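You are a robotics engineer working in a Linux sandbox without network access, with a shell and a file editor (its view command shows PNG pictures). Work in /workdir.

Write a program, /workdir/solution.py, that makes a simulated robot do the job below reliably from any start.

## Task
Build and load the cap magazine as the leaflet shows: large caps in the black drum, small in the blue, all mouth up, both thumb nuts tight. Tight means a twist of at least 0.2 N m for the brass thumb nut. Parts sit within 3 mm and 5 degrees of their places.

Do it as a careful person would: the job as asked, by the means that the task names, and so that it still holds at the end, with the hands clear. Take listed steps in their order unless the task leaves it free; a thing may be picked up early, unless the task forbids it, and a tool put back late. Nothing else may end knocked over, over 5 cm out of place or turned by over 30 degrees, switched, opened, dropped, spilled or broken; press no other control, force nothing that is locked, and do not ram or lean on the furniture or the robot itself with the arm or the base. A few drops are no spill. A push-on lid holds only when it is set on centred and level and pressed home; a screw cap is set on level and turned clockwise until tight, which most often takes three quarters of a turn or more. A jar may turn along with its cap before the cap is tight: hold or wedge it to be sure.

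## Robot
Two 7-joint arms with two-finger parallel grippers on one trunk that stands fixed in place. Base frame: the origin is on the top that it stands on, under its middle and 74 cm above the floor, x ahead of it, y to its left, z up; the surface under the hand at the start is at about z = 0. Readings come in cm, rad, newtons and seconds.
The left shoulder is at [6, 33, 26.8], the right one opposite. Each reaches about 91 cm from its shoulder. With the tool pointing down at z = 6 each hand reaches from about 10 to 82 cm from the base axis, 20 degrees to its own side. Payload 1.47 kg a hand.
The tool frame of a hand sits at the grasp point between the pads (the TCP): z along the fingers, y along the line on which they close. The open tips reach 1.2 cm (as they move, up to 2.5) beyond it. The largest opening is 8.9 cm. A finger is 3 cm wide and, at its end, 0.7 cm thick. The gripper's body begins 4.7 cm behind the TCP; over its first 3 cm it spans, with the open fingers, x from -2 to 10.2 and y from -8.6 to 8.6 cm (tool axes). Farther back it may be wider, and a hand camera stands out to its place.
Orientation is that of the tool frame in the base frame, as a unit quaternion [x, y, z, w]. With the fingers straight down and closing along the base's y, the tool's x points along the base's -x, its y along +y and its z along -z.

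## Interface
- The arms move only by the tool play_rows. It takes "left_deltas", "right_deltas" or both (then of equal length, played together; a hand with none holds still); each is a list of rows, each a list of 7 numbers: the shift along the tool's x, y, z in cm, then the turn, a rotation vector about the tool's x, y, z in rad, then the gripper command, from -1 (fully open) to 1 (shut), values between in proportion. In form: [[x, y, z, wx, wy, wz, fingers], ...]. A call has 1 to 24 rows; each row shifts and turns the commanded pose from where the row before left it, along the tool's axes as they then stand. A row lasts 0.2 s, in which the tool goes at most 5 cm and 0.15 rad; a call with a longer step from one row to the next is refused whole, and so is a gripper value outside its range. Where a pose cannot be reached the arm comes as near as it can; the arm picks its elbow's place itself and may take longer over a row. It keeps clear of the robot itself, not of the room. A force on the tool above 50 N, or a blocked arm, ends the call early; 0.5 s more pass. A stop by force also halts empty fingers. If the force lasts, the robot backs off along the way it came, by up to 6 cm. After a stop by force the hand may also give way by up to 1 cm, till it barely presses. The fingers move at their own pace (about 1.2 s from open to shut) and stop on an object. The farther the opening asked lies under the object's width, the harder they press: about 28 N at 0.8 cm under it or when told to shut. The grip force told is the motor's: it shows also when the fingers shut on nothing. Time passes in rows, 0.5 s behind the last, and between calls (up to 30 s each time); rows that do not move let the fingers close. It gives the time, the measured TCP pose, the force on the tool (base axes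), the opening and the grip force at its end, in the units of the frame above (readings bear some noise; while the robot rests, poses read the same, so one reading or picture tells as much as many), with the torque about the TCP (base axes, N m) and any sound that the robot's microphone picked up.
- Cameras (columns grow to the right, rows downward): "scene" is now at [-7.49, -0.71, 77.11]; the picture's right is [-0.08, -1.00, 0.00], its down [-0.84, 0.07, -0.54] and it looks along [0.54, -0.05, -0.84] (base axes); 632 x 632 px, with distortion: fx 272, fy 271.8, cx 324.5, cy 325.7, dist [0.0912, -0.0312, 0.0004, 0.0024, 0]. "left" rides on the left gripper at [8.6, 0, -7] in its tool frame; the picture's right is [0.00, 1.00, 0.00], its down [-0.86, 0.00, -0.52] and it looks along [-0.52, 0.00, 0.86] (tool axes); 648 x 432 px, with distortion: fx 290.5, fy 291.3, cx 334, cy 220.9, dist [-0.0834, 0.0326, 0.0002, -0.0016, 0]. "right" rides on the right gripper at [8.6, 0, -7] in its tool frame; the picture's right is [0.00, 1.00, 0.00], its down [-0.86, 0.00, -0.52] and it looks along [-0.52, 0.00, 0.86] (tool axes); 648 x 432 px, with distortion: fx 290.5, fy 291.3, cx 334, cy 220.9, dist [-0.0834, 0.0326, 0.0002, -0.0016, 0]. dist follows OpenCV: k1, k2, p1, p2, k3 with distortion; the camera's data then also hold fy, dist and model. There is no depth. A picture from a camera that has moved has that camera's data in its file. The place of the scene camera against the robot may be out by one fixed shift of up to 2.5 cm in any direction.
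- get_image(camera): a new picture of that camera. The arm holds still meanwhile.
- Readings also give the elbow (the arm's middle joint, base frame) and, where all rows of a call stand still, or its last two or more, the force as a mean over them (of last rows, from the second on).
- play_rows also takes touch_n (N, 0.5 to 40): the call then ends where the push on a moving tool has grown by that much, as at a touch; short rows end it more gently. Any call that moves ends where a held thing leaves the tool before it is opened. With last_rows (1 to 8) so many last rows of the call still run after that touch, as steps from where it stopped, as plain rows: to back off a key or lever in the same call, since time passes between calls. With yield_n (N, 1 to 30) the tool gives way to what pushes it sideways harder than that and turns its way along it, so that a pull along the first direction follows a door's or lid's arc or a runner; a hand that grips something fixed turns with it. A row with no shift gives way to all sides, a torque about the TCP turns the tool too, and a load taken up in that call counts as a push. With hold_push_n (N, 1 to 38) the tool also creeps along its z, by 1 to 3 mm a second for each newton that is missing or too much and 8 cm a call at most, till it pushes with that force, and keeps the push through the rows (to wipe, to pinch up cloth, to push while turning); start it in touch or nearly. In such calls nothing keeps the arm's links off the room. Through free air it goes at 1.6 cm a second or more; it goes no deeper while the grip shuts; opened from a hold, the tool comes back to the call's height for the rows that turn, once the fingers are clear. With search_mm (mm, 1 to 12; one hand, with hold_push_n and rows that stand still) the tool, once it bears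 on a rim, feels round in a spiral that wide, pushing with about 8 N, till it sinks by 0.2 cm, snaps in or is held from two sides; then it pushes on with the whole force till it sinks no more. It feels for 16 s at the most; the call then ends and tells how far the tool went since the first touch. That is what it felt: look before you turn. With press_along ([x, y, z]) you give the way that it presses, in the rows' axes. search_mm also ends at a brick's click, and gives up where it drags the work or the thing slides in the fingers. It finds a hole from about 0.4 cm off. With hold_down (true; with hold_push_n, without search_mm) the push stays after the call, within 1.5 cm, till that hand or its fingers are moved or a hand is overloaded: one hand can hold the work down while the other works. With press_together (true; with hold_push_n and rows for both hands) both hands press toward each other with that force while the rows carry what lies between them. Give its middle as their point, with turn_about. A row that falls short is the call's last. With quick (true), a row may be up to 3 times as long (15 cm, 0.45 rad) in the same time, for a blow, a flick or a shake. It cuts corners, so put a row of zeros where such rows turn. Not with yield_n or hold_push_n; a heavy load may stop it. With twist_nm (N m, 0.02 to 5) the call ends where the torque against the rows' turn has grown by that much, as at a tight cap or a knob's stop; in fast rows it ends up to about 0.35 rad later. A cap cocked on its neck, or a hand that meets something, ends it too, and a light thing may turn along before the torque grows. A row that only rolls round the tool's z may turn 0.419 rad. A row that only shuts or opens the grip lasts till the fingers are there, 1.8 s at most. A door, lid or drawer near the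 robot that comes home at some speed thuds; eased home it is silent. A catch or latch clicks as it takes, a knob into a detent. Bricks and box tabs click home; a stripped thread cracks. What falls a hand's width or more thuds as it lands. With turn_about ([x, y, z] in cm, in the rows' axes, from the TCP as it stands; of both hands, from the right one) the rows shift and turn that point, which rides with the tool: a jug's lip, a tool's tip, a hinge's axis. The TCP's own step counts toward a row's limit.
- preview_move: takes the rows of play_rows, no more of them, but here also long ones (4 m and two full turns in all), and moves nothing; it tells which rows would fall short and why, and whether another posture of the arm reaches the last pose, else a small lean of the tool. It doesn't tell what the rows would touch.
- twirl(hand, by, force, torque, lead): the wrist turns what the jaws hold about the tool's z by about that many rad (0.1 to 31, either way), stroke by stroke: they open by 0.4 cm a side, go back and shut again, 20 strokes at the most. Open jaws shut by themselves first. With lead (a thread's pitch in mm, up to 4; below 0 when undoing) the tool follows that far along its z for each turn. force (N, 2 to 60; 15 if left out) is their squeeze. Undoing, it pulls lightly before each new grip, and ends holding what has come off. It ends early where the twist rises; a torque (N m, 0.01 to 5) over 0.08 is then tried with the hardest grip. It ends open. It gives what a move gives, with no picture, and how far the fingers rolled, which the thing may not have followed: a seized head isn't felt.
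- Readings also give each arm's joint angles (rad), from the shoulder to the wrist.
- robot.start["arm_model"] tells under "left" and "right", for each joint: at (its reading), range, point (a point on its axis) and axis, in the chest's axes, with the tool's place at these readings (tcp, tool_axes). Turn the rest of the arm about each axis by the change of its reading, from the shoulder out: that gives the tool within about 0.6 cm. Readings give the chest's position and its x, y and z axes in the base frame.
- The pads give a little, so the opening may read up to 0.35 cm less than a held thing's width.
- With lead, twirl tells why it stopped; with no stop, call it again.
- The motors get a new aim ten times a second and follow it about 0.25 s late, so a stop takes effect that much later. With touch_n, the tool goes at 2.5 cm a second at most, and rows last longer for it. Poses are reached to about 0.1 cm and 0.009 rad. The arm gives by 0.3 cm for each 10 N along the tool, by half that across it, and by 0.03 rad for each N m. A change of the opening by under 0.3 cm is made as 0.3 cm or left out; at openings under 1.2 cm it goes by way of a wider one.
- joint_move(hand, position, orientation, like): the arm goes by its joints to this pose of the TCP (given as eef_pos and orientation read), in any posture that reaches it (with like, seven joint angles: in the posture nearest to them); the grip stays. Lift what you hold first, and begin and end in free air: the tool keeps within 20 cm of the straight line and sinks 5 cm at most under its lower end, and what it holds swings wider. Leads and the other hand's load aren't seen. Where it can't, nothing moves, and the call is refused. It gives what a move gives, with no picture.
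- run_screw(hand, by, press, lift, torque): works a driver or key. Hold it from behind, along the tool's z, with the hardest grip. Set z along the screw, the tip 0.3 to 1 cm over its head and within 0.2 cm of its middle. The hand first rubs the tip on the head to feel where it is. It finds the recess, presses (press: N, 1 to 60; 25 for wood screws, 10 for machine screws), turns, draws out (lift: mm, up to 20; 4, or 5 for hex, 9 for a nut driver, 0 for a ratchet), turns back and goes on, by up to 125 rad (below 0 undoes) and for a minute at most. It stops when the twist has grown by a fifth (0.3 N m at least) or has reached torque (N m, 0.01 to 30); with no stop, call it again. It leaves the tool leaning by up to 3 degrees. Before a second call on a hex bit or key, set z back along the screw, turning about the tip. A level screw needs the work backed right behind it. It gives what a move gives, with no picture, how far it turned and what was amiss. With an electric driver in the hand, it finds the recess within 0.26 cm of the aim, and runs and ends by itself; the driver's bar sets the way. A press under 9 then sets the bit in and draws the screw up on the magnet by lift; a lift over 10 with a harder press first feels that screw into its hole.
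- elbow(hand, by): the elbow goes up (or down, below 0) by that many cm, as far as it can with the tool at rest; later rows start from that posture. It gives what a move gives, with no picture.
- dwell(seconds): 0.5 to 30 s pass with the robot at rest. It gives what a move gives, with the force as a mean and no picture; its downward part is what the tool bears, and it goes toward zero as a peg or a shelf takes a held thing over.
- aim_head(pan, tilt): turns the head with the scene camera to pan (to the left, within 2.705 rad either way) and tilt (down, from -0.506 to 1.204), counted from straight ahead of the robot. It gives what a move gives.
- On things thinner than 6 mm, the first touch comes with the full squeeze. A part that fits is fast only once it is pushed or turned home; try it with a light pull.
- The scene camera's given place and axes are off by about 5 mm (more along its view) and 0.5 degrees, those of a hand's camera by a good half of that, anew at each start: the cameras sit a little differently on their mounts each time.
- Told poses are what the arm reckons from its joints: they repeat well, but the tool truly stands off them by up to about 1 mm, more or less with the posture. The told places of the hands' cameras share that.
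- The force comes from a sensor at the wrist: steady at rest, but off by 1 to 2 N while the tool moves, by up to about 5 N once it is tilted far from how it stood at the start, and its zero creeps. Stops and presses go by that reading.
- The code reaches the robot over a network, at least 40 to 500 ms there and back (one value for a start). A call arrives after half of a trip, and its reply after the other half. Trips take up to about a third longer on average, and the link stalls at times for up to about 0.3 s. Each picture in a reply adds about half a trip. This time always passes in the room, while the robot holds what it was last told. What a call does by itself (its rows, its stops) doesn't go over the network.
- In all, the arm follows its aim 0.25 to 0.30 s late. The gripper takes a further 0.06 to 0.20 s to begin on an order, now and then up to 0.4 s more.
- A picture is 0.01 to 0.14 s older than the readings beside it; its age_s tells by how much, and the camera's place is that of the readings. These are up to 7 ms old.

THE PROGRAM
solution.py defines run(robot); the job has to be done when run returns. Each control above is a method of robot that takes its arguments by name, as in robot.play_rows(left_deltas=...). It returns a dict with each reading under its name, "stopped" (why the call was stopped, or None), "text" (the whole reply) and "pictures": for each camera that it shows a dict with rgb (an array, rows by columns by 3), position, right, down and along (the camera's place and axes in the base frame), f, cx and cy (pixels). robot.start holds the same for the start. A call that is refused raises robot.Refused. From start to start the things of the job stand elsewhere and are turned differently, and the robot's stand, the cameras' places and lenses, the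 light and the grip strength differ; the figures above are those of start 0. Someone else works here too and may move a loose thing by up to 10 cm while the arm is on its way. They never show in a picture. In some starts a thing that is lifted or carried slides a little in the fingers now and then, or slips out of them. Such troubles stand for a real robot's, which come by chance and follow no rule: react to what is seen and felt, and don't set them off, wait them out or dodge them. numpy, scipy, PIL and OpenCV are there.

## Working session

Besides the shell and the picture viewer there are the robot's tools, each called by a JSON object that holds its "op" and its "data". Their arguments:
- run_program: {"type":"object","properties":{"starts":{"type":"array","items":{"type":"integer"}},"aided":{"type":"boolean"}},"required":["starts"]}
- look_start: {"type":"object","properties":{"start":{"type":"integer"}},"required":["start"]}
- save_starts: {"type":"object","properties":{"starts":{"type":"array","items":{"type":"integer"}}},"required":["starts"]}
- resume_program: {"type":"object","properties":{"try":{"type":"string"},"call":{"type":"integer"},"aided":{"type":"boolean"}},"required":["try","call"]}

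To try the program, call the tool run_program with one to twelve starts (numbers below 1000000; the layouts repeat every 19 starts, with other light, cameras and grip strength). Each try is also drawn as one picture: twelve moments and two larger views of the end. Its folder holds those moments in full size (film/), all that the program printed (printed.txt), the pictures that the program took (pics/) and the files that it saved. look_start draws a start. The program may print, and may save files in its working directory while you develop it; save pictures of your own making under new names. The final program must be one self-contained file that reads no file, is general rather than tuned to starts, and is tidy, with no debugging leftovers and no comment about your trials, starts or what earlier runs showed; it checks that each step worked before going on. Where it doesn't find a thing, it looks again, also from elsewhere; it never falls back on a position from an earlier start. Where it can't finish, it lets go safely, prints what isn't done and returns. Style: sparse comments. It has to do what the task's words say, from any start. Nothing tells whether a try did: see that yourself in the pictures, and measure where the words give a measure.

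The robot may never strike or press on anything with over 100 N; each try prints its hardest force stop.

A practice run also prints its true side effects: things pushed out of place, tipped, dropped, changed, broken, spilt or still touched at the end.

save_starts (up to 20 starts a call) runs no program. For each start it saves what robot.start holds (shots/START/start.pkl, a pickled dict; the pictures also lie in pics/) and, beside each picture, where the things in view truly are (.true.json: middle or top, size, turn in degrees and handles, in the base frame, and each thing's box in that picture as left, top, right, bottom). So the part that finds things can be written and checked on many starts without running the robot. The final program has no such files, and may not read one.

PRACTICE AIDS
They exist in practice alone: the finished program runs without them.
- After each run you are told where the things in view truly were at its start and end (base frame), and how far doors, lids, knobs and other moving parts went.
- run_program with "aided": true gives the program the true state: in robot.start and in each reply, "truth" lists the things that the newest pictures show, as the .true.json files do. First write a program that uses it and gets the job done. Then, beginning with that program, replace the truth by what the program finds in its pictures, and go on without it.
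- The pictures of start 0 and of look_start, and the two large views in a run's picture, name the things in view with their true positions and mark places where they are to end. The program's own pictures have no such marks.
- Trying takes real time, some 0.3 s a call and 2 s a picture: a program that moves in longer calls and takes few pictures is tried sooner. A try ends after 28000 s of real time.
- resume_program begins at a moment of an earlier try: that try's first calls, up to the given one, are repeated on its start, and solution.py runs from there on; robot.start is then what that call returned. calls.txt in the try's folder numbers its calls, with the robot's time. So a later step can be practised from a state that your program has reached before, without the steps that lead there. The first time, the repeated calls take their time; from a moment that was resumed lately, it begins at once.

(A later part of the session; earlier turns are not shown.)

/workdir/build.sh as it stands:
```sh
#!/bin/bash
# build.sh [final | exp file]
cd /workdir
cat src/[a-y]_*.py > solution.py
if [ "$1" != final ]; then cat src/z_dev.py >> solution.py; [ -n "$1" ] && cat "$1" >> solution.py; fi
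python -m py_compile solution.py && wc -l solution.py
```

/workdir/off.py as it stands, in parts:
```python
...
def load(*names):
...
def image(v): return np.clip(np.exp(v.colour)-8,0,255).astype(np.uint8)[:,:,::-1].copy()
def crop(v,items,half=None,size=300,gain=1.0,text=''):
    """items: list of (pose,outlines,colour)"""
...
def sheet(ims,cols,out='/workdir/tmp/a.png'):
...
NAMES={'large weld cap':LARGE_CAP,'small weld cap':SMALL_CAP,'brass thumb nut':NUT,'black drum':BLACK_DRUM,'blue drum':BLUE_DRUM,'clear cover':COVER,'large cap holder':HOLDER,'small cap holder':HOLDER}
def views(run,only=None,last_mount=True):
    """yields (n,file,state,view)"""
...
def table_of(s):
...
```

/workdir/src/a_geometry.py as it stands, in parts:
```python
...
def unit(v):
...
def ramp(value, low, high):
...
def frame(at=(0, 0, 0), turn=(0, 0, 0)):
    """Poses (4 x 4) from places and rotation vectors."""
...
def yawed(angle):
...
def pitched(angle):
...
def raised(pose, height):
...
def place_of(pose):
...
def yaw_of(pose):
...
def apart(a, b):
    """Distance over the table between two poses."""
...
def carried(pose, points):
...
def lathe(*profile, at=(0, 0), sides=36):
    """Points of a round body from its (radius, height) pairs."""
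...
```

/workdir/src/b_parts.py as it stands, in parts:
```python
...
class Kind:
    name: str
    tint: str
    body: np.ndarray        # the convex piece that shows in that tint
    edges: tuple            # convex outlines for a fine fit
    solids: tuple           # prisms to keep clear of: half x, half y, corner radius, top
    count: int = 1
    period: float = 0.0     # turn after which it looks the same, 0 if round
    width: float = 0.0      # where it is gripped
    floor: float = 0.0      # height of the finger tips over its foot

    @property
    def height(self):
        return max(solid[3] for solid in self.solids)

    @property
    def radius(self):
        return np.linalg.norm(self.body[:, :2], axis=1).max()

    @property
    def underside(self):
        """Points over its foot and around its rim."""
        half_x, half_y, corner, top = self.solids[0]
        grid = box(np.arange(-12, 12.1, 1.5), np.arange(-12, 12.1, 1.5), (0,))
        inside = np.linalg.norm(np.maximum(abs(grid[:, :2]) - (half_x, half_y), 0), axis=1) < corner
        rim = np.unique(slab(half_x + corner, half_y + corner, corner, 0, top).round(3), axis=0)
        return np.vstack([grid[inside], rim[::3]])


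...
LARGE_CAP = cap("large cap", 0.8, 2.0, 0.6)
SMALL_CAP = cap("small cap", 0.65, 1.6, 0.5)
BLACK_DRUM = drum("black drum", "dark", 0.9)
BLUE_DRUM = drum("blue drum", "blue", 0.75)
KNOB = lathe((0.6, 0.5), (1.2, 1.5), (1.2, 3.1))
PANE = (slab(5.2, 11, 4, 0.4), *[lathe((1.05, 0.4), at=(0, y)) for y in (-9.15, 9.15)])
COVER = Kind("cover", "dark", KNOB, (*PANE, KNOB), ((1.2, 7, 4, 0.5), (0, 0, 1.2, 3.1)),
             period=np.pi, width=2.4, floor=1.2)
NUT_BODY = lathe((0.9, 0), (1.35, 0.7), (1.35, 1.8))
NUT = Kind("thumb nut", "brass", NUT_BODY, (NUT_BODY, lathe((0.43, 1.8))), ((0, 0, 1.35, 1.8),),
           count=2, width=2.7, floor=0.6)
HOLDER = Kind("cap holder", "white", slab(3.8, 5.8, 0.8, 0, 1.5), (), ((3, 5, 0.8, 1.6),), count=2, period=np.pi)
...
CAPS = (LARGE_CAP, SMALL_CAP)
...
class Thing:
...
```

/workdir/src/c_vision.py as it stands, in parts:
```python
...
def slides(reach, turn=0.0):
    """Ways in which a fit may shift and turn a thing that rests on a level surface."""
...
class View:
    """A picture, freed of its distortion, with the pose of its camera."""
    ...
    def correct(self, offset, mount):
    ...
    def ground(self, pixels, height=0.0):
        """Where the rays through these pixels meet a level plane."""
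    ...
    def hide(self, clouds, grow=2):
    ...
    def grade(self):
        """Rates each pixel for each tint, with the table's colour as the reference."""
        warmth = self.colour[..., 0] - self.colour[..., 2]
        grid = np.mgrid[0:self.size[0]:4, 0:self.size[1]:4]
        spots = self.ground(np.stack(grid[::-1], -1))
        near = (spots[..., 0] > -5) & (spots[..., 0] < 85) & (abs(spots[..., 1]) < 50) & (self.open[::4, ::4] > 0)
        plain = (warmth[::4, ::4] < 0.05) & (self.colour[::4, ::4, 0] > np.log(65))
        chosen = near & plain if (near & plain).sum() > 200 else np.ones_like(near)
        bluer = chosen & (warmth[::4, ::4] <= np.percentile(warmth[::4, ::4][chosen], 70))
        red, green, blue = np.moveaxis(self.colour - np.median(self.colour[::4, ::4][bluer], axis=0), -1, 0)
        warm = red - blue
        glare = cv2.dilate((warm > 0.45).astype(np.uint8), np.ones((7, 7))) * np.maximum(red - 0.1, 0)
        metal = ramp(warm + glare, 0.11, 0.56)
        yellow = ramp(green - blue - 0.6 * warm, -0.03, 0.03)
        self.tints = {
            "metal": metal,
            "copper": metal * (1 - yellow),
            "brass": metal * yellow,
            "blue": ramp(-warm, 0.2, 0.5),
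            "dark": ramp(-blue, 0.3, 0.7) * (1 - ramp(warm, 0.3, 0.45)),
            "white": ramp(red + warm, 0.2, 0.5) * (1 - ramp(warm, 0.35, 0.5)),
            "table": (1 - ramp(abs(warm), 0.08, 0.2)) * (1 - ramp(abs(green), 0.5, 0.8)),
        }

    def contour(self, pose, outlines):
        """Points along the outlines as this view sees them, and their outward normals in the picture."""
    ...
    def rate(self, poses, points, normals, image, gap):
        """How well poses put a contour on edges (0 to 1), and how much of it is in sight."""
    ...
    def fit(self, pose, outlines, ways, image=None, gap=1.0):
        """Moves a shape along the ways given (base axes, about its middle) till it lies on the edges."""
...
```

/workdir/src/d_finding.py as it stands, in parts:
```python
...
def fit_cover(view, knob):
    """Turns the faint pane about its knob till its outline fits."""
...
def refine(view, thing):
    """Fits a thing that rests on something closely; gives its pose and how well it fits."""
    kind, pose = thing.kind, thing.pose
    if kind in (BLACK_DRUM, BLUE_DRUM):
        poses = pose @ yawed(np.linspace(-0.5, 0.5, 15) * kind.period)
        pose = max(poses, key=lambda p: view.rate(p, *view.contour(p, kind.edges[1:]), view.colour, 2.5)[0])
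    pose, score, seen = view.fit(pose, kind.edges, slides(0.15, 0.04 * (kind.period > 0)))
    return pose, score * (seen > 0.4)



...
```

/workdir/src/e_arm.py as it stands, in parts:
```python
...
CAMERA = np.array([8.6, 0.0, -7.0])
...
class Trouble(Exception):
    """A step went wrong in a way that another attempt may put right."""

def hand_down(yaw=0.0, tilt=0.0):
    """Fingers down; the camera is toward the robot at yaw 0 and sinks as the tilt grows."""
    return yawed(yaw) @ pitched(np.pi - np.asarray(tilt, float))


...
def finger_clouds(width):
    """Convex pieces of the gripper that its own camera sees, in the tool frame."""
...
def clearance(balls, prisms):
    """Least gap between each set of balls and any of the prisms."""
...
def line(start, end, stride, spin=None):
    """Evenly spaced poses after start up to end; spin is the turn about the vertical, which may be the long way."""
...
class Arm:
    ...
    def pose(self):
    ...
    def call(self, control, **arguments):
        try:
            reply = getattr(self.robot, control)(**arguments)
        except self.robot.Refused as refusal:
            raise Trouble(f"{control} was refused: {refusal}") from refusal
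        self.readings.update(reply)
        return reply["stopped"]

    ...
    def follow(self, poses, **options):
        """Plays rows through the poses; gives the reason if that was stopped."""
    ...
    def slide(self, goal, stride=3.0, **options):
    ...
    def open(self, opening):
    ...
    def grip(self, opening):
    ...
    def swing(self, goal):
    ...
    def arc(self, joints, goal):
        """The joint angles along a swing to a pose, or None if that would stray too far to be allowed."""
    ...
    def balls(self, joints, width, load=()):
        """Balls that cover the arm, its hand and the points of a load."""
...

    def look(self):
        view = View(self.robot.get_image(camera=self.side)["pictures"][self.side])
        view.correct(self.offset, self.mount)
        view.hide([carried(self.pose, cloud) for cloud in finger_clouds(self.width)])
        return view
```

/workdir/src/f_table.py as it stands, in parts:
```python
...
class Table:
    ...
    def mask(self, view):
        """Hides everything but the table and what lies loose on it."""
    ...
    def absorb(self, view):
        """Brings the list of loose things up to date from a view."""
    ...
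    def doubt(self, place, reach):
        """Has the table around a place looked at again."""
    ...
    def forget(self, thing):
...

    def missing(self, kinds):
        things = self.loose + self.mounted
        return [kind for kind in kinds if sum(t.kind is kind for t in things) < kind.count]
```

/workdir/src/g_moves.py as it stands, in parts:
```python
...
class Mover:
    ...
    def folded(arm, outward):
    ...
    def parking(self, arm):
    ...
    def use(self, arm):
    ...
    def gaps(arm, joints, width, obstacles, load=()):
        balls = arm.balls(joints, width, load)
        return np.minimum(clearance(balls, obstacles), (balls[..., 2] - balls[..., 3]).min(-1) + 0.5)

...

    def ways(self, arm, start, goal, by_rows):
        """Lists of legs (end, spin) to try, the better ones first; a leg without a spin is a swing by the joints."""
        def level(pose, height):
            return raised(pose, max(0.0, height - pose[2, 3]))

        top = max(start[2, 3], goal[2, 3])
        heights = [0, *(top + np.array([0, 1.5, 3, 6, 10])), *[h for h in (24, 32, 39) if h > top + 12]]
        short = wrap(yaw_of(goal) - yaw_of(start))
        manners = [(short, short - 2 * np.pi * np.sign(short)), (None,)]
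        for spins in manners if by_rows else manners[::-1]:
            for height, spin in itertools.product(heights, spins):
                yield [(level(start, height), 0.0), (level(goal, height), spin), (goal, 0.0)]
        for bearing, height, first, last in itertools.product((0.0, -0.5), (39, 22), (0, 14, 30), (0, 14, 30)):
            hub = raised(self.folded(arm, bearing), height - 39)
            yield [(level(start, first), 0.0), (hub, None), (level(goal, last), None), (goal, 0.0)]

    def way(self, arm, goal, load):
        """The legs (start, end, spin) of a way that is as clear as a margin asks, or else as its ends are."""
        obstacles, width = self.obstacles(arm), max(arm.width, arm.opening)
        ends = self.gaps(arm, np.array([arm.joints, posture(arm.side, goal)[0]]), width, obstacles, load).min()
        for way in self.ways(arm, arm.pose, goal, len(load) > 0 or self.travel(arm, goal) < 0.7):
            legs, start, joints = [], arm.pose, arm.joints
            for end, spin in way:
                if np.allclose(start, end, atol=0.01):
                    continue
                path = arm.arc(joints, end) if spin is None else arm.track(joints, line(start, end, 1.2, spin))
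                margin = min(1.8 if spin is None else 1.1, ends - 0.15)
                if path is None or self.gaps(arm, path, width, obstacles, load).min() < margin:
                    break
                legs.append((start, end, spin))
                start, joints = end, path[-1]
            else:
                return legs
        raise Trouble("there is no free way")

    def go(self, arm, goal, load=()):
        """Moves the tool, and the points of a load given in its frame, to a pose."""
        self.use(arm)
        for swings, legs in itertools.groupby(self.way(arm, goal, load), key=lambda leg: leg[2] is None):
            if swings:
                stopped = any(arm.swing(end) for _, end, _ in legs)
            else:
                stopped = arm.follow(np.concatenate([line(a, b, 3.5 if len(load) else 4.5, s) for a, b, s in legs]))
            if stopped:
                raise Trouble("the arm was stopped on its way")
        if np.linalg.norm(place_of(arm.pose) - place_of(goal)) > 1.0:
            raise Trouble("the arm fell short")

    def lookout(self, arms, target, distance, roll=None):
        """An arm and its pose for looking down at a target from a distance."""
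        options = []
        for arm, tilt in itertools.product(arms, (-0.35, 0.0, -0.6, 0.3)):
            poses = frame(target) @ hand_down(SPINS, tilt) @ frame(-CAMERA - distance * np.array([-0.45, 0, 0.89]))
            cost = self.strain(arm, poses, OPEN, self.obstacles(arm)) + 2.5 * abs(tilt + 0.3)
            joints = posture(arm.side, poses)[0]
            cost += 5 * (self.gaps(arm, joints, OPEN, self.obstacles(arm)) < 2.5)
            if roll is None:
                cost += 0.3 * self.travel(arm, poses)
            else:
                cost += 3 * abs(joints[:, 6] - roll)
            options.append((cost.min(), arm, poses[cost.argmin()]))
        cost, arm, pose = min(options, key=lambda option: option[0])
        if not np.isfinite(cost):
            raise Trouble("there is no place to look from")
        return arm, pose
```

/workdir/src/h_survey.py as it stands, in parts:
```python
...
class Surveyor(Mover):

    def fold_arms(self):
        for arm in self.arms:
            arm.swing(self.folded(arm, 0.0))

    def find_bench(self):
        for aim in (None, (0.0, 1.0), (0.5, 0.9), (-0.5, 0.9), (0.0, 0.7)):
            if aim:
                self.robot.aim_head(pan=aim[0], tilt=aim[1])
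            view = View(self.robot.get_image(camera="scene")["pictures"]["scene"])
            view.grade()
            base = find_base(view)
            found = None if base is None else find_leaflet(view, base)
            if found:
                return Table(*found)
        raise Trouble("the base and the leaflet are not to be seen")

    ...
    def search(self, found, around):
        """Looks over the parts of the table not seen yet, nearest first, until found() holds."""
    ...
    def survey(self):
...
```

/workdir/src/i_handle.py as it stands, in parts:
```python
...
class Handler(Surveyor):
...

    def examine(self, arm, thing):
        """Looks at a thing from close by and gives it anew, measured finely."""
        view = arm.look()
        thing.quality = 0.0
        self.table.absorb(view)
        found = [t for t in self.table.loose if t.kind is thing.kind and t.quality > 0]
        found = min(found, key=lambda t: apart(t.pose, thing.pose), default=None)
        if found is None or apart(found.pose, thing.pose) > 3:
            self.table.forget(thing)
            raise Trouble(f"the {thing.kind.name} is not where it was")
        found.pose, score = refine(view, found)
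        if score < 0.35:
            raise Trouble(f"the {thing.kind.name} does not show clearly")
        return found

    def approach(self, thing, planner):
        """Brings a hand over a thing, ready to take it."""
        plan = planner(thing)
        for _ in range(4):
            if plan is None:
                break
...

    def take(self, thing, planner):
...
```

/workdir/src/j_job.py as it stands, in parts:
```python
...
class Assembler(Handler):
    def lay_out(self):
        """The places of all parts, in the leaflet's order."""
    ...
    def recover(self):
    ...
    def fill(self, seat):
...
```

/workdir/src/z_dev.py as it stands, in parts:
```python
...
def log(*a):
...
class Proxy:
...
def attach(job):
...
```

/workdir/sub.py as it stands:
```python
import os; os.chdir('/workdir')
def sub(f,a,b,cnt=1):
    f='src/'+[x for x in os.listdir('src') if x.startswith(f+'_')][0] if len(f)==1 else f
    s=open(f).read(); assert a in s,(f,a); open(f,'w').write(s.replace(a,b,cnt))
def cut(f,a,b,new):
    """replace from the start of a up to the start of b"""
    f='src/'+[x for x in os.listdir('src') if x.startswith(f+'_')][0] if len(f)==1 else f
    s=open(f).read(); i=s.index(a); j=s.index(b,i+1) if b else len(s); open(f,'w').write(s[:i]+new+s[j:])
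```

View /workdir/tmp/a.png

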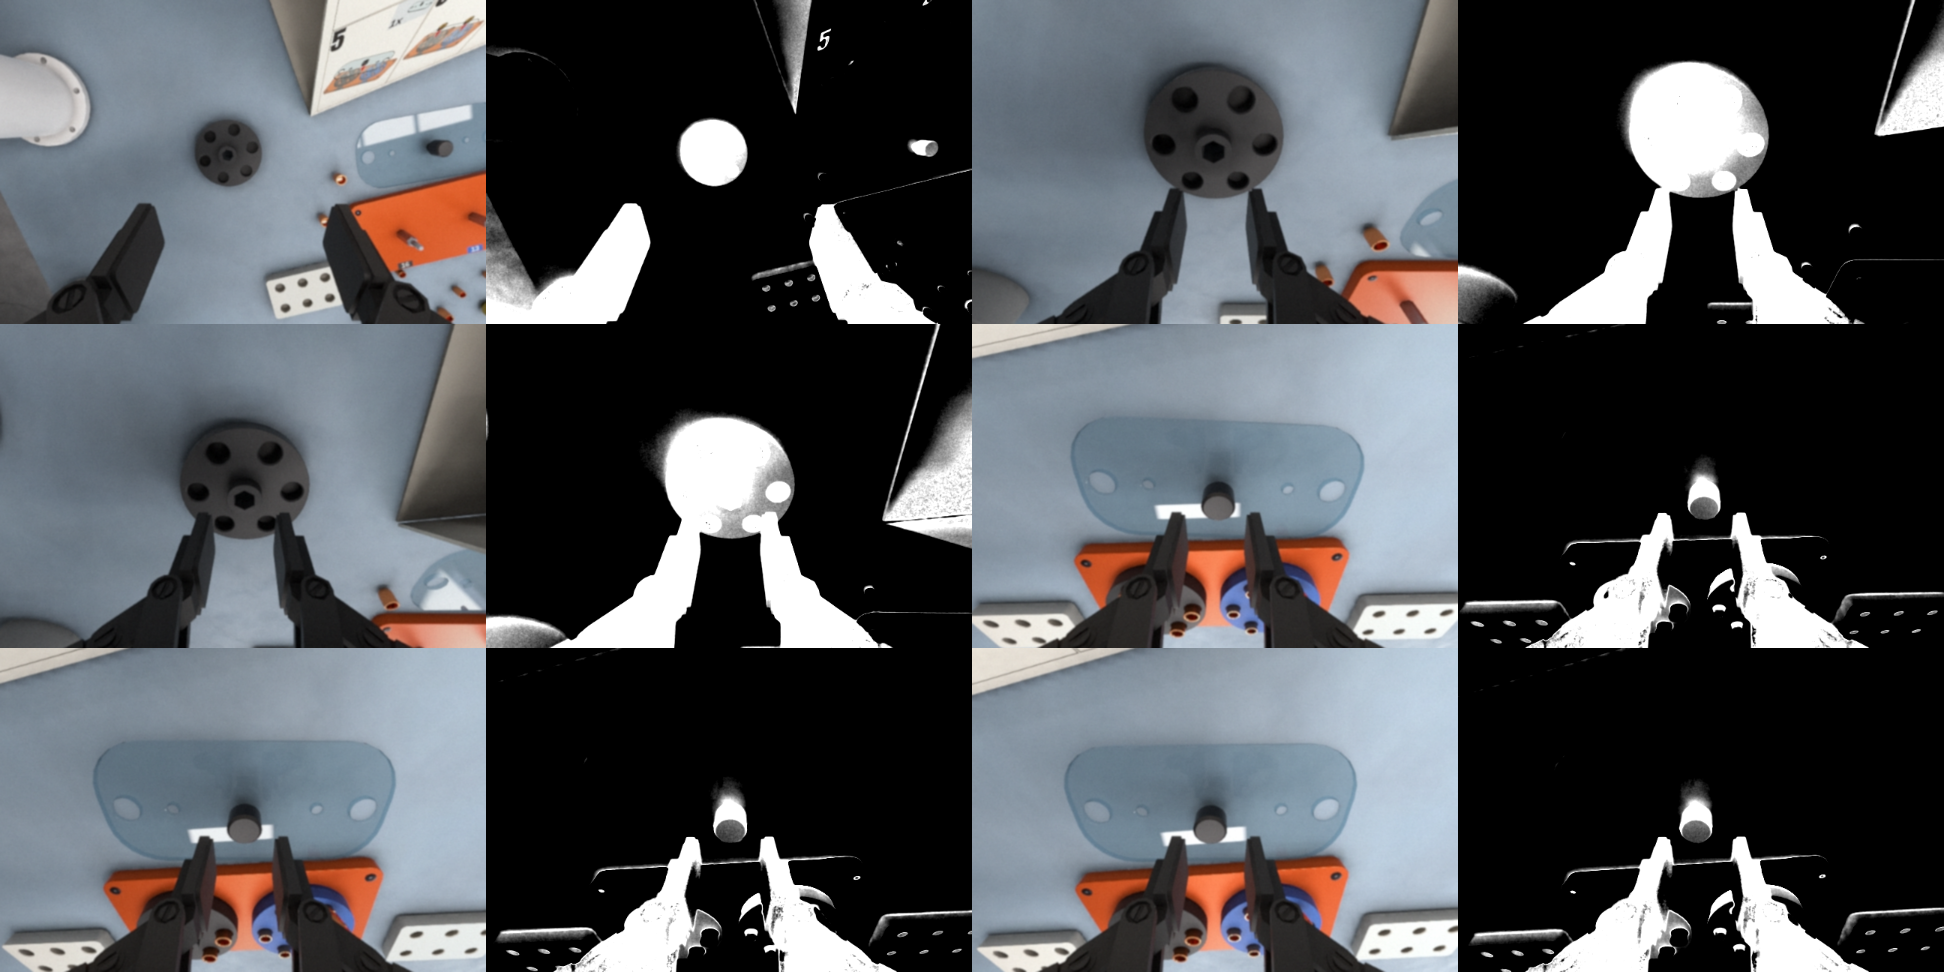

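```bash
cd /workdir && cat > tmp/dk2.py <<'E'
import sys; sys.path.insert(0,'/workdir')
from off import *
def ref(v):
    warmth = v.colour[..., 0] - v.colour[..., 2]
    grid = np.mgrid[0:v.size[0]:4, 0:v.size[1]:4]
    spots = v.ground(np.stack(grid[::-1], -1))
    near = (spots[..., 0] > -5) & (spots[..., 0] < 85) & (abs(spots[..., 1]) < 50) & (v.open[::4, ::4] > 0)
    plain = (warmth[::4, ::4] < 0.05) & (v.colour[::4, ::4, 0] > np.log(65))
    chosen = near & plain if (near & plain).sum() > 200 else np.ones_like(near)
    bluer = chosen & (warmth[::4, ::4] <= np.percentile(warmth[::4, ::4][chosen], 70))
    return np.median(v.colour[::4, ::4][bluer], axis=0)
ims=[]
for run,only in (('010',[34,40,270,31]),('009',None)):
  c=0
  for n,f,s,v in views(run,only=only):
    if run=='009':
        if not any(t['name'] in('black drum','clear cover') and t['centre'][2]<1.7 and np.linalg.norm(np.array(t['centre'])-place_of(v.eye))<22 for t in s['truth'] or []): continue
        c+=1
        if c not in (1,2): continue
    tb=table_of(s); tb.mask(v); r=ref(v); d=v.colour-r; warm=d[...,0]-d[...,2]
    print(run,n,np.exp(r)-8)
    ims.append(cv2.resize(image(v),None,fx=.7,fy=.7))
    ims.append(cv2.resize(cv2.applyColorMap((ramp(warm,-.1,.4)*255).astype(np.uint8),cv2.COLORMAP_JET),None,fx=.7,fy=.7))
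sheet(ims,4)
E
python tmp/dk2.py
```

```text
010 31 [123.23 137.22 149.56]
010 34 [112.17 124.95 136.75]
010 40 [109.54 121.73 133.68]
010 270 [133.9  149.   162.26]
009 33 [136.05 145.05 153.01]
009 48 [158.72 166.74 175.94]
```

View /workdir/tmp/a.png

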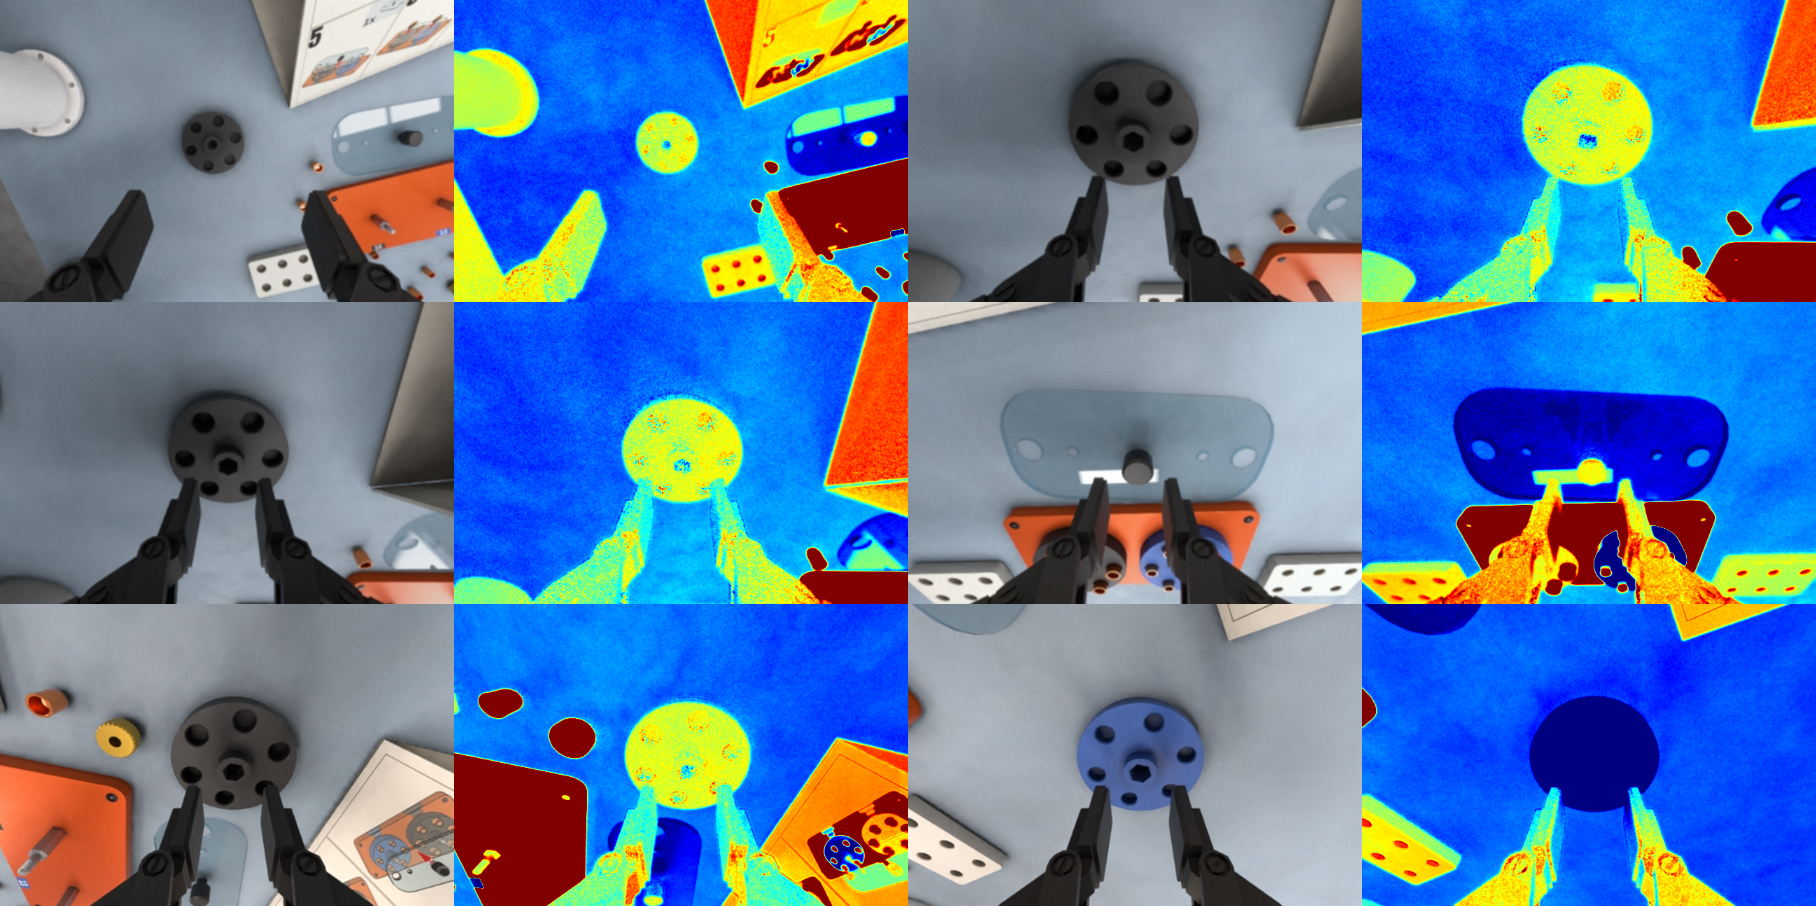

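```bash
cd /workdir && python - <<'E'
from sub import *
sub('c','ramp(-blue, 0.3, 0.7) * (1','ramp(2 * warm - blue, 0.55, 0.95) * (1')
E
cat > tmp/age.py <<'E'
import sys; sys.path.insert(0,'/workdir')
from off import *
for run in sys.argv[1:]:
  d=glob.glob(f'/workdir/runs/{run}*')[0]; S=pickle.load(open(d+'/states.pkl','rb'))
  fs=[f for f in sorted(glob.glob(d+'/pics/*.png'),key=lambda f:int(f.split('/')[-1].split('_')[0])) if 'scene' not in f and '/000_' not in f]
  out=[]
  for (n,s),f in zip(S.items(),fs):
    j=json.load(open(f[:-4]+'.json')); T=np.linalg.inv(s['offset'])@s['pose']
    e=carried(np.linalg.inv(T),[j['position']])[0]-CAMERA
    out.append((np.linalg.norm(e),n,e,j.get('age_s')))
  print(run,np.percentile([o[0] for o in out],[10,50,90,100]))
  for o in sorted(out,key=lambda o:-o[0])[:5]: print('  ',o[1:])
  print([o[1:] for o in out if o[1]==192])
print(j.keys())
E
python tmp/age.py 009 010; sed -n '/^\[19[01]\]/,/^\[194\]/p' runs/010_start8/log.txt | cut -c1-220; python tmp/reg.py 009 010 | tail -40 | cut -c1-150
```

```text
[190] t=343.1 joint_move r n=0  [ 71.32 -14.15  11.44] yaw -104.7 tilt 0.2 w=2.21 gf=0.0 F=[0.1, 0.0, -0.2] q=[0.3, 0.9, 0.0, 1.1, -0.0, 1.2, -1.0]  
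[191] t=344.0 play_rows r n=1  [ 71.51 -14.1    7.67] yaw -105.2 tilt 0.3 w=2.21 gf=0.0 F=[0.3, 0.2, 1.2] q=[0.3, 0.9, 0.0, 1.1, -0.0, 1.1, -1.0]  
[192] picture right
  absorb: {'black drum': 0, 'blue drum': 0, 'cover': 1, 'cap holder': 2, 'thumb nut': 2, 'large cap': 0, 'small cap': 4} unseen 206
  examine small cap [ 71.11 -13.85   0.  ] yaw -0.0 tilt 0.0 0.65 moved 0.35 TRUE small weld cap d=[ 0.19 -0.25  0.  ] dyaw 0.0 tilt 0
  plan small cap ('right', np.float64(2.45), '[ 71.11 -13.85   3.01] yaw -105.0 tilt 0.0')
[193] t=347.8 play_rows r n=1  [ 71.01 -13.94   4.54] yaw -105.2 tilt 0.4 w=2.21 gf=0.0 F=[-0.2, -0.1, 0.0] q=[0.3, 0.9, 0.0, 1.2, -0.0, 1.1, -1.0]  
[194] t=349.9 play_rows r n=4 {'touch_n': 5} [ 71.1  -13.84   2.93] yaw -104.8 tilt 0.2 w=2.21 gf=0.1 F=[-0.1, -0.2, 0.0] q=[0.3, 1.0, 0.0, 1.2, -0.0, 1.0, -1.0]  
010 19 clear cover [59.  12.3  1.6] dist 24 []
010 31 clear cover [59.  12.3  1.6] dist 42 []
010 34 black drum [28.9 23.7  1.3] dist 15 []
010 46 large weld cap [41.2  5.2  1. ] dist 34 [('large cap', array([41.24,  4.86,  1.  ]), np.float64(0.37))]
010 86 small weld cap [ 66.1 -11.9   0.8] dist 23 [('small cap', array([ 66.15, -12.2 ,   0.8 ]), 0.6)]
010 86 clear cover [59.  12.3  1.6] dist 18 []
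010 101 clear cover [59.  12.3  1.6] dist 16 []
010 118 clear cover [59.  12.3  1.6] dist 34 [('cover', array([58.57, 12.31,  1.55]), np.float64(0.45))]
010 129 large cap holder [35.5 -6.5  0.8] dist 28 [('cap holder', array([35.03, -6.6 ,  0.8 ]), np.float64(0.57))]
010 144 large weld cap [ 31.7 -22.2   1. ] dist 35 [('large cap', array([ 31.3 , -22.37,   1.  ]), np.float64(0.44))]
010 192 small weld cap [ 76.6 -20.3   0.8] dist 20 [('small cap', array([ 76.26, -19.88,   0.8 ]), 0.74)]
010 192 small weld cap [ 71.3 -14.1   0.8] dist 16 [('small cap', array([ 71.12, -13.85,   0.8 ]), 0.65)]
010 270 clear cover [59.  12.3  1.6] dist 16 []
010 276 clear cover [59.  12.3  1.6] dist 16 []
010 280 clear cover [59.  12.3  1.6] dist 32 [('cover', array([59.39, 12.4 ,  1.55]), np.float64(0.51))]
010 282 clear cover [59.  12.3  1.6] dist 16 []
277 16Traceback (most recent call last):
  File "/workdir/tmp/age.py", line 8, in <module>
    j=json.load(open(f[:-4]+'.json')); T=np.linalg.inv(s['offset'])@s['pose']
                                                       ~^^^^^^^^^^
KeyError: 'offset'
```

```bash
cd /workdir && python tmp/age.py 010; cat > tmp/cv.py <<'E'
import sys; sys.path.insert(0,'/workdir')
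from off import *
ims=[]
for n,f,s,v in views('010',only=[19,31,86,101,270,276,34]):
    tb=table_of(s); tb.mask(v); v.grade()
    for t in s['truth']:
        k=NAMES.get(t['name'])
        if k not in (COVER,BLACK_DRUM) or t['centre'][2]>1.7: continue
        T=frame((*t['centre'][:2],0))@yawed(np.radians(t['yaw']-90))
        a=v.fit(T,[k.body],slides(.4),v.tints['dark'],gap=1.2); b=v.fit(T,[k.body],slides(.4)); c=fit_cover(v,T) if k is COVER else refine(v,Thing(k,T))
        print(n,k.name,np.round(a[1:],2),np.round(b[1:],2),np.round(c[1:],2))
        ims.append(crop(v,[(T,[k.body],(0,255,0))],size=250))
        v2=View.__new__(View); v2.__dict__.update(v.__dict__); v2.colour=np.log(8+255*np.repeat(v.tints['dark'][...,None],3,2)).astype(np.float32)
        ims.append(crop(v2,[(T,[k.body],(0,255,0))],size=250))
sheet(ims,6)
E
python tmp/cv.py
```

```text
010 [0.03 0.09 0.15 0.62]
   (192, array([ 0.01, -0.17,  0.6 ]), 0.093)
   (280, array([ 0.1 ,  0.13, -0.19]), 0.11)
   (293, array([ 0.16, -0.1 ,  0.  ]), 0.103)
   (90, array([-0.06, -0.12,  0.09]), 0.093)
   (27, array([0.12, 0.01, 0.1 ]), 0.104)
[(192, array([ 0.01, -0.17,  0.6 ]), 0.093)]
dict_keys(['position', 'right', 'down', 'along', 'f', 'cx', 'cy', 'fy', 'dist', 'model', 'age_s'])
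19 black drum [0.84 0.25] [0.77 0.25] [0.]
19 cover [0.41 1.  ] [0.74 1.  ] [0.43 0.56]
31 black drum [0.85 1.  ] [0.73 1.  ] [0.76]
31 cover [0.43 1.  ] [0.76 1.  ] [0.52 0.58]
34 black drum [0.03 1.  ] [0.26 1.  ] [0.28]
34 cover [0. 0.] [0. 0.] [0.4  0.35]
86 cover [0.42 0.89] [0.67 0.94] [0.47 0.41]
101 cover [0.42 1.  ] [0.69 1.  ] [0.47 0.42]
270 cover [0.41 1.  ] [0.75 1.  ] [0.44 0.91]
276 cover [0.41 1.  ] [0.75 1.  ] [0.43 0.92]
```

View /workdir/tmp/a.png

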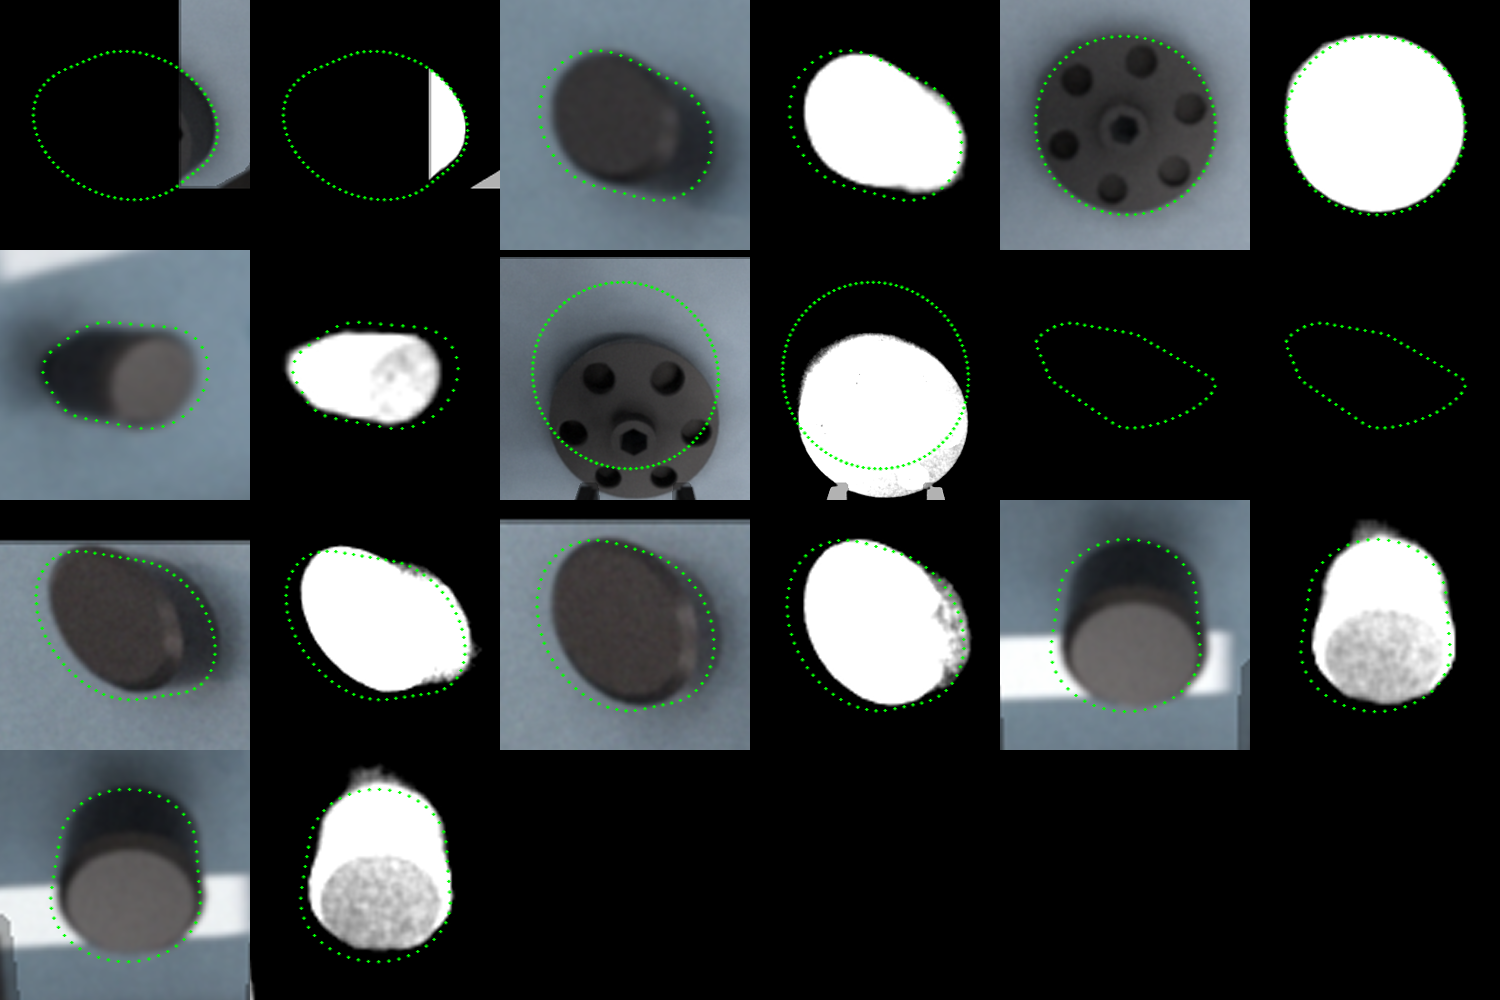

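```bash
cd /workdir && cat > tmp/kn.py <<'E'
import sys; sys.path.insert(0,'/workdir')
from off import *
V=[]
for run in ('010','009'):
  for n,f,s,v in views(run):
    for t in s['truth'] or []:
        if t['name']=='clear cover' and t['centre'][2]<1.7 and np.linalg.norm(np.array(t['centre'])-place_of(v.eye))<30:
            T=frame((*t['centre'][:2],0))@yawed(np.radians(t['yaw']-90))
            if v.rate(T,*v.contour(T,[KNOB]),v.colour,2)[1]>.97: v.grade(); V.append((v,T))
V=V[::max(1,len(V)//14)]
print(len(V))
def score(p):
    B=lathe((p[0],0.5),(p[1],p[2]),(p[1],p[3]))
    return np.mean([v.fit(T,[B],slides(.2),v.tints['dark'],gap=1.2)[1] for v,T in V])
p=np.array([.7,1.2,2.2,3.1]); best=score(p); print(best)
for st in (.2,.1,.05):
  for it in range(2):
    for i in range(4):
      for d in (-st,st):
        q=p.copy(); q[i]+=d; s=score(q)
        if s>best: best,p=s,q
  print(p,best)
E
python tmp/kn.py
```

```text
24
0.5913373852769533
[0.7 1.2 1.8 2.9] 0.6742813947300116
[0.7 1.2 1.6 2.9] 0.6835015825927258
[0.7  1.15 1.5  2.95] 0.7577201860646406
```

```bash
cd /workdir && python - <<'E'
from sub import *
sub('b','KNOB = lathe((0.6, 0.5), (1.2, 1.5), (1.2, 3.1))','KNOB = lathe((0.7, 0.5), (1.16, 1.5), (1.16, 2.95))')
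cut('e','    def look(self):',None,'''    def look(self):
        """A picture from the hand's camera, taken once the arm has come to rest."""
        for _ in range(3):
            before = place_of(self.pose)
            self.call("get_image", camera=self.side)
            if np.linalg.norm(place_of(self.pose) - before) < 0.22:
                break
        view = View(self.readings["pictures"][self.side])
        view.correct(self.offset, self.mount)
        view.hide([carried(self.pose, cloud) for cloud in finger_clouds(self.width)])
        return view
''')
sub('e','return reply["stopped"]','return reply.get("stopped")')
sub('g','''        return np.minimum(clearance(balls, obstacles), (balls[..., 2] - balls[..., 3]).min(-1) + 0.5)''',
'''        over_table = balls[..., 2] - balls[..., 3] + np.where(balls[..., 3] > 0, 0.0, 1.0)
        return np.minimum(clearance(balls, obstacles), over_table.min(-1))''')
sub('g','''    def ways(self, arm, start, goal, by_rows):''','''    def ways(self, arm, start, goal, by_rows):''')
sub('g','''    def way(self, arm, goal, load):
        """The legs (start, end, spin) of a way that is as clear as a margin asks, or else as its ends are."""''','''    def way(self, arm, goal, load, refused):
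        """The legs (start, end, spin) of a way that is as clear as a margin asks, or else as its ends are."""''')
sub('g','''                path = arm.arc(joints, end) if spin is None''','''                if spin is None and any(np.allclose(end, other, atol=0.5) for other in refused):
                    break
                path = arm.arc(joints, end) if spin is None''')
cut('g','    def go(self','    def lookout','''    def go(self, arm, goal, load=()):
        """Moves the tool, and the points of a load given in its frame, to a pose."""
        self.use(arm)
        refused, stopped = [], None
        while not stopped:
            try:
                for swings, legs in itertools.groupby(self.way(arm, goal, load, refused), lambda leg: leg[2] is None):
                    if swings:
                        for _, end, _ in legs:
                            stopped = stopped or arm.swing(end)
                    else:
                        poses = np.concatenate([line(a, b, 3.5 if len(load) else 4.5, spin) for a, b, spin in legs])
                        stopped = stopped or arm.follow(np.concatenate([poses, poses[-1:]]))
                break
            except self.robot.Refused:
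                refused.append(end)
        if stopped or np.linalg.norm(place_of(arm.pose) - place_of(goal)) > 1.0:
            raise Trouble(stopped or "the arm fell short")

''')
cut('e','        try:\n            reply = getattr','        self.readings.update','''        reply = getattr(self.robot, control)(**arguments)
''')
E
sed -n '/def go/,/def lookout/p' src/g_*
```

```text
    def go(self, arm, goal, load=()):
        """Moves the tool, and the points of a load given in its frame, to a pose."""
        self.use(arm)
        refused, stopped = [], None
        while not stopped:
            try:
                for swings, legs in itertools.groupby(self.way(arm, goal, load, refused), lambda leg: leg[2] is None):
                    if swings:
                        for _, end, _ in legs:
                            stopped = stopped or arm.swing(end)
                    else:
                        poses = np.concatenate([line(a, b, 3.5 if len(load) else 4.5, spin) for a, b, spin in legs])
                        stopped = stopped or arm.follow(np.concatenate([poses, poses[-1:]]))
                break
            except self.robot.Refused:
                refused.append(end)
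        if stopped or np.linalg.norm(place_of(arm.pose) - place_of(goal)) > 1.0:
            raise Trouble(stopped or "the arm fell short")

    def lookout(self, arms, target, distance, roll=None):
```

```bash
cd /workdir && python - <<'E'
from sub import *
sub('e','''        reply = getattr(self.robot, control)(**arguments)
''','''        try:
            reply = getattr(self.robot, control)(**arguments)
        except self.robot.Refused as refusal:
            raise Refusal(f"{control} was refused: {refusal}") from refusal
''')
sub('e','''def hand_down(''','''class Refusal(Trouble):
    """The robot would not do what was asked, and has not moved."""


def unhindered(stopped):
    if stopped:
        raise Trouble(stopped)


def hand_down(''')
sub('g','''                if spin is None and any(np.allclose(end, other, atol=0.5) for other in refused):
''','''                if spin is None and (len(refused) > 2 or any(np.allclose(end, to, atol=2) for to in refused)):
''')
cut('g','    def go(self','    def lookout','''    def go(self, arm, goal, load=(), refused=()):
        """Moves the tool, and the points of a load given in its frame, to a pose."""
        self.use(arm)
        for swings, legs in itertools.groupby(self.way(arm, goal, load, refused), lambda leg: leg[2] is None):
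            if swings:
                for _, end, _ in legs:
                    try:
                        unhindered(arm.swing(end))
                    except Refusal:
                        return self.go(arm, goal, load, (*refused, end))
            else:
                poses = np.concatenate([line(a, b, 3.5 if len(load) else 4.5, spin) for a, b, spin in legs])
                unhindered(arm.follow(np.concatenate([poses, poses[-1:]])))
        if np.linalg.norm(place_of(arm.pose) - place_of(goal)) > 1.0:
            raise Trouble("the arm fell short")

''')
cut('h','    def fold_arms','    def find_bench','''    def fold_arms(self):
        for arm in self.arms:
            goal = self.folded(arm, 0.0)
            try:
                arm.swing(goal)
            except Refusal:
                arm.slide(frame(place_of(goal)) @ hand_down(yaw_of(arm.pose)), 4.5)
                arm.swing(goal)

''')
cut('i','    def examine','    def approach','''    def examine(self, arm, thing):
        """Looks at a thing from close by and gives it anew, measured finely."""
        view = arm.look()
        thing.quality = 0.0
        self.table.absorb(view)
        found = min(self.table.like(thing.kind), key=lambda t: apart(t.pose, thing.pose), default=None)
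        if found is not None and apart(found.pose, thing.pose) < 3:
            found.pose, found.quality = refine(view, found)
            if found.quality > found.kind.clear:
                return found
            self.table.forget(found)
        self.table.forget(thing)
        raise Trouble(f"the {thing.kind.name} is not where it was")

''')
sub('f','''    def missing(self''','''    def like(self, kind):
        return [thing for thing in self.loose if thing.kind is kind]

    def missing(self''')
sub('b','''    floor: float = 0.0      # height of the finger tips over its foot
''','''    floor: float = 0.0      # height of the finger tips over its foot
    clear: float = 0.45     # least score of a fine fit
''')
sub('b','period=np.pi, width=2.4, floor=1.2)','period=np.pi, width=2.4, floor=1.2, clear=0.35)')
sub('d','''    pose, score, seen = view.fit(pose, kind.edges, slides(0.15, 0.04 * (kind.period > 0)))
''','''    pose, score, seen = view.fit(pose, kind.edges, slides(0.2, 0.04 * (kind.period > 0)))
''')
E
grep -h "examine" runs/009*/log.txt runs/010*/log.txt | head -5 | cut -c1-150;  python tmp/reg.py 009 010 | tail -40 | cut -c1-150
cat > tmp/rf.py <<'E'
# refine scores at the true place, and 1.5 cm off
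import sys; sys.path.insert(0,'/workdir')
from off import *
import collections
st=collections.defaultdict(list)
for run in sys.argv[1:]:
  for n,f,s,v in views(run):
    if s.get('load') or not s['truth']: continue
    for t in s['truth']:
        k=NAMES.get(t['name'])
        if k in (None,HOLDER): continue
        c=np.array(t['centre']); T=frame(c*(1,1,0))@yawed(np.radians(t['yaw']-90))
        if c[2]>k.height/2+0.3 or apart(T,s['pose'])>3.5 or s['pose'][2,3]>10: continue
        p,sc=refine(v,Thing(k,T)); off=max(refine(v,Thing(k,frame(d)@T))[1] for d in ((.8,0,0),(0,.8,0),(-.8,0,0),(0,-.8,0)))
        st[k.name].append((sc,off,apart(p,T)))
for k,a in st.items(): print(k,len(a),*np.percentile(a,[0,50,100],axis=0).T)
E
python tmp/rf.py 009 010
```

```text
  examine black drum [49.59 14.59  0.  ] yaw 2.7 tilt 0.0 0.54 moved 0.08 TRUE black drum d=[ 0.01  0.11 -0.  ] dyaw 0.3 tilt 0
  examine blue drum [ 52.75 -27.18   0.  ] yaw 14.6 tilt 0.0 0.66 moved 0.08 TRUE blue drum d=[-0.05  0.08  0.  ] dyaw -0.6 tilt 0
  examine cover [50.5  -4.22  0.  ] yaw 11.4 tilt 0.0 0.58 moved 0.05 TRUE clear cover d=[-0.    0.12  0.05] dyaw -0.4 tilt 0
  examine thumb nut [40.89 14.43  0.  ] yaw -0.0 tilt 0.0 0.76 moved 0.05 TRUE brass thumb nut d=[-0.09  0.17  0.  ] dyaw 0.0 tilt 0
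  examine thumb nut [37.47 37.23  0.  ] yaw -0.0 tilt 0.0 0.81 moved 0.15 TRUE brass thumb nut d=[-0.17  0.07  0.  ] dyaw 0.0 tilt 0
010 34 black drum [28.9 23.7  1.3] dist 15 []
010 46 large weld cap [41.2  5.2  1. ] dist 34 [('large cap', array([41.24,  4.86,  1.  ]), np.float64(0.37))]
010 86 small weld cap [ 66.1 -11.9   0.8] dist 23 [('small cap', array([ 66.15, -12.2 ,   0.8 ]), 0.6)]
010 129 large cap holder [35.5 -6.5  0.8] dist 28 [('cap holder', array([35.03, -6.6 ,  0.8 ]), np.float64(0.57))]
010 144 large weld cap [ 31.7 -22.2   1. ] dist 35 [('large cap', array([ 31.3 , -22.37,   1.  ]), np.float64(0.44))]
010 192 small weld cap [ 76.6 -20.3   0.8] dist 20 [('small cap', array([ 76.26, -19.88,   0.8 ]), 0.74)]
010 192 small weld cap [ 71.3 -14.1   0.8] dist 16 [('small cap', array([ 71.12, -13.85,   0.8 ]), 0.65)]
010 276 clear cover [59.  12.3  1.6] dist 16 [('cover', array([59.28, 12.47,  1.55]), 0.71)]
010 280 clear cover [59.  12.3  1.6] dist 32 [('cover', array([59.39, 12.4 ,  1.55]), np.float64(0.61))]
277 9
black drum 3 [0.75 0.75 0.78] [0.44 0.46 0.46] [0.1  0.12 0.13]
blue drum 2 [0.71 0.74 0.77] [0.39 0.39 0.39] [0.08 0.08 0.09]
cover 4 [0.46 0.48 0.58] [0.32 0.35 0.39] [0.09 0.12 0.16]
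thumb nut 5 [0.76 0.78 0.8 ] [0.41 0.43 0.47] [0.01 0.16 0.2 ]
large cap 6 [0.73 0.73 0.74] [0.53 0.56 0.6 ] [0.02 0.04 0.11]
small cap 7 [0.71 0.74 0.77] [0.55 0.58 0.71] [0.04 0.09 0.32]
```

```bash
cd /workdir && python - <<'E'
from sub import *
sub('b','clear: float = 0.45','clear: float = 0.55')
sub('b','clear=0.35','clear=0.38')
E
cat > tmp/e_drop.py <<'E'
def tr(job, tag):
    log('  DROP', tag, [(t['name'][:9], t['centre'], t['yaw'], t['tilt']) for t in job.robot.truth or [] if NAMES.get(t['name']) in (*CAPS, NUT) and (t['tilt'] > 3 or t['centre'][2] > 1.1)])
def run(robot):
    job = attach(Assembler(Proxy(robot)))
    try:
        job.survey()
        job.seats = job.lay_out()
        for seat in job.seats[:2]:
            job.fill(seat)
        cases = [(LARGE_CAP, 2.5, 0), (SMALL_CAP, 2.5, 0), (LARGE_CAP, 4.2, 0), (SMALL_CAP, 4.2, 0), (LARGE_CAP, 6.5, 0), (SMALL_CAP, 6.5, 0),
                 (LARGE_CAP, 4.2, 1), (SMALL_CAP, 4.2, 1), (NUT, 6.5, 1), (LARGE_CAP, 5.5, 2), (SMALL_CAP, 5.5, 3), (NUT, 4.2, 4)]
        todo = [t for t in job.table.loose]
        for kind, height, mode in cases:
            try:
                old = next(t for t in todo if t.kind is kind); todo.remove(old)
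                thing = min(job.table.like(kind), key=lambda t: apart(t.pose, old.pose))
                if apart(thing.pose, old.pose) > 1.5: continue
                seat = next(s for s in job.seats if s.kind is kind)
                plan = job.take(thing, lambda t: job.plan(t, raised(seat.pose, 1.0)))
                arm = plan.arm
                at = arm.pose @ job.load.pose
                if mode in (2, 3):
                    at = job.table.bench @ (frame((1.5, 7.5, height)) if mode == 2 else frame((4.5, 0, height))) @ yawed(yaw_of(plan.end) - yaw_of(job.table.bench))
                    job.go(arm, at @ np.linalg.inv(job.load.pose), carried(job.load.pose, kind.underside))
                elif mode == 4:
                    arm.slide(arm.pose @ pitched(0.7))
                else:
                    arm.slide(raised(arm.pose, height - at[2, 3]))
                arm.opening = kind.width + 1.5
                if mode == 1:
                    way = unit((place_of(job.table.bench) - place_of(arm.pose)) * (1, 1, 0))
                    arm.slide(frame(way * 7) @ arm.pose, 2.5)
                else:
                    arm.grip(arm.opening)
                job.load = None
                job.robot.dwell(seconds=1.5)
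                arm.look(); tr(job, (kind.name, height, mode, place_of(at).round(1).tolist()))
            except Trouble as e:
                log('  skip', e); job.recover()
        job.table.doubt(place_of(job.table.bench), 38)
        job.search(lambda: False, place_of(job.table.bench))
        tr(job, 'end')
        job.go(job.active, job.parking(job.active))
        print('t', job.robot.t)
    except Exception:
        log(traceback.format_exc()); print(traceback.format_exc()[-600:])
E
./build.sh tmp/e_drop.py
```

```text
1397 solution.py
```

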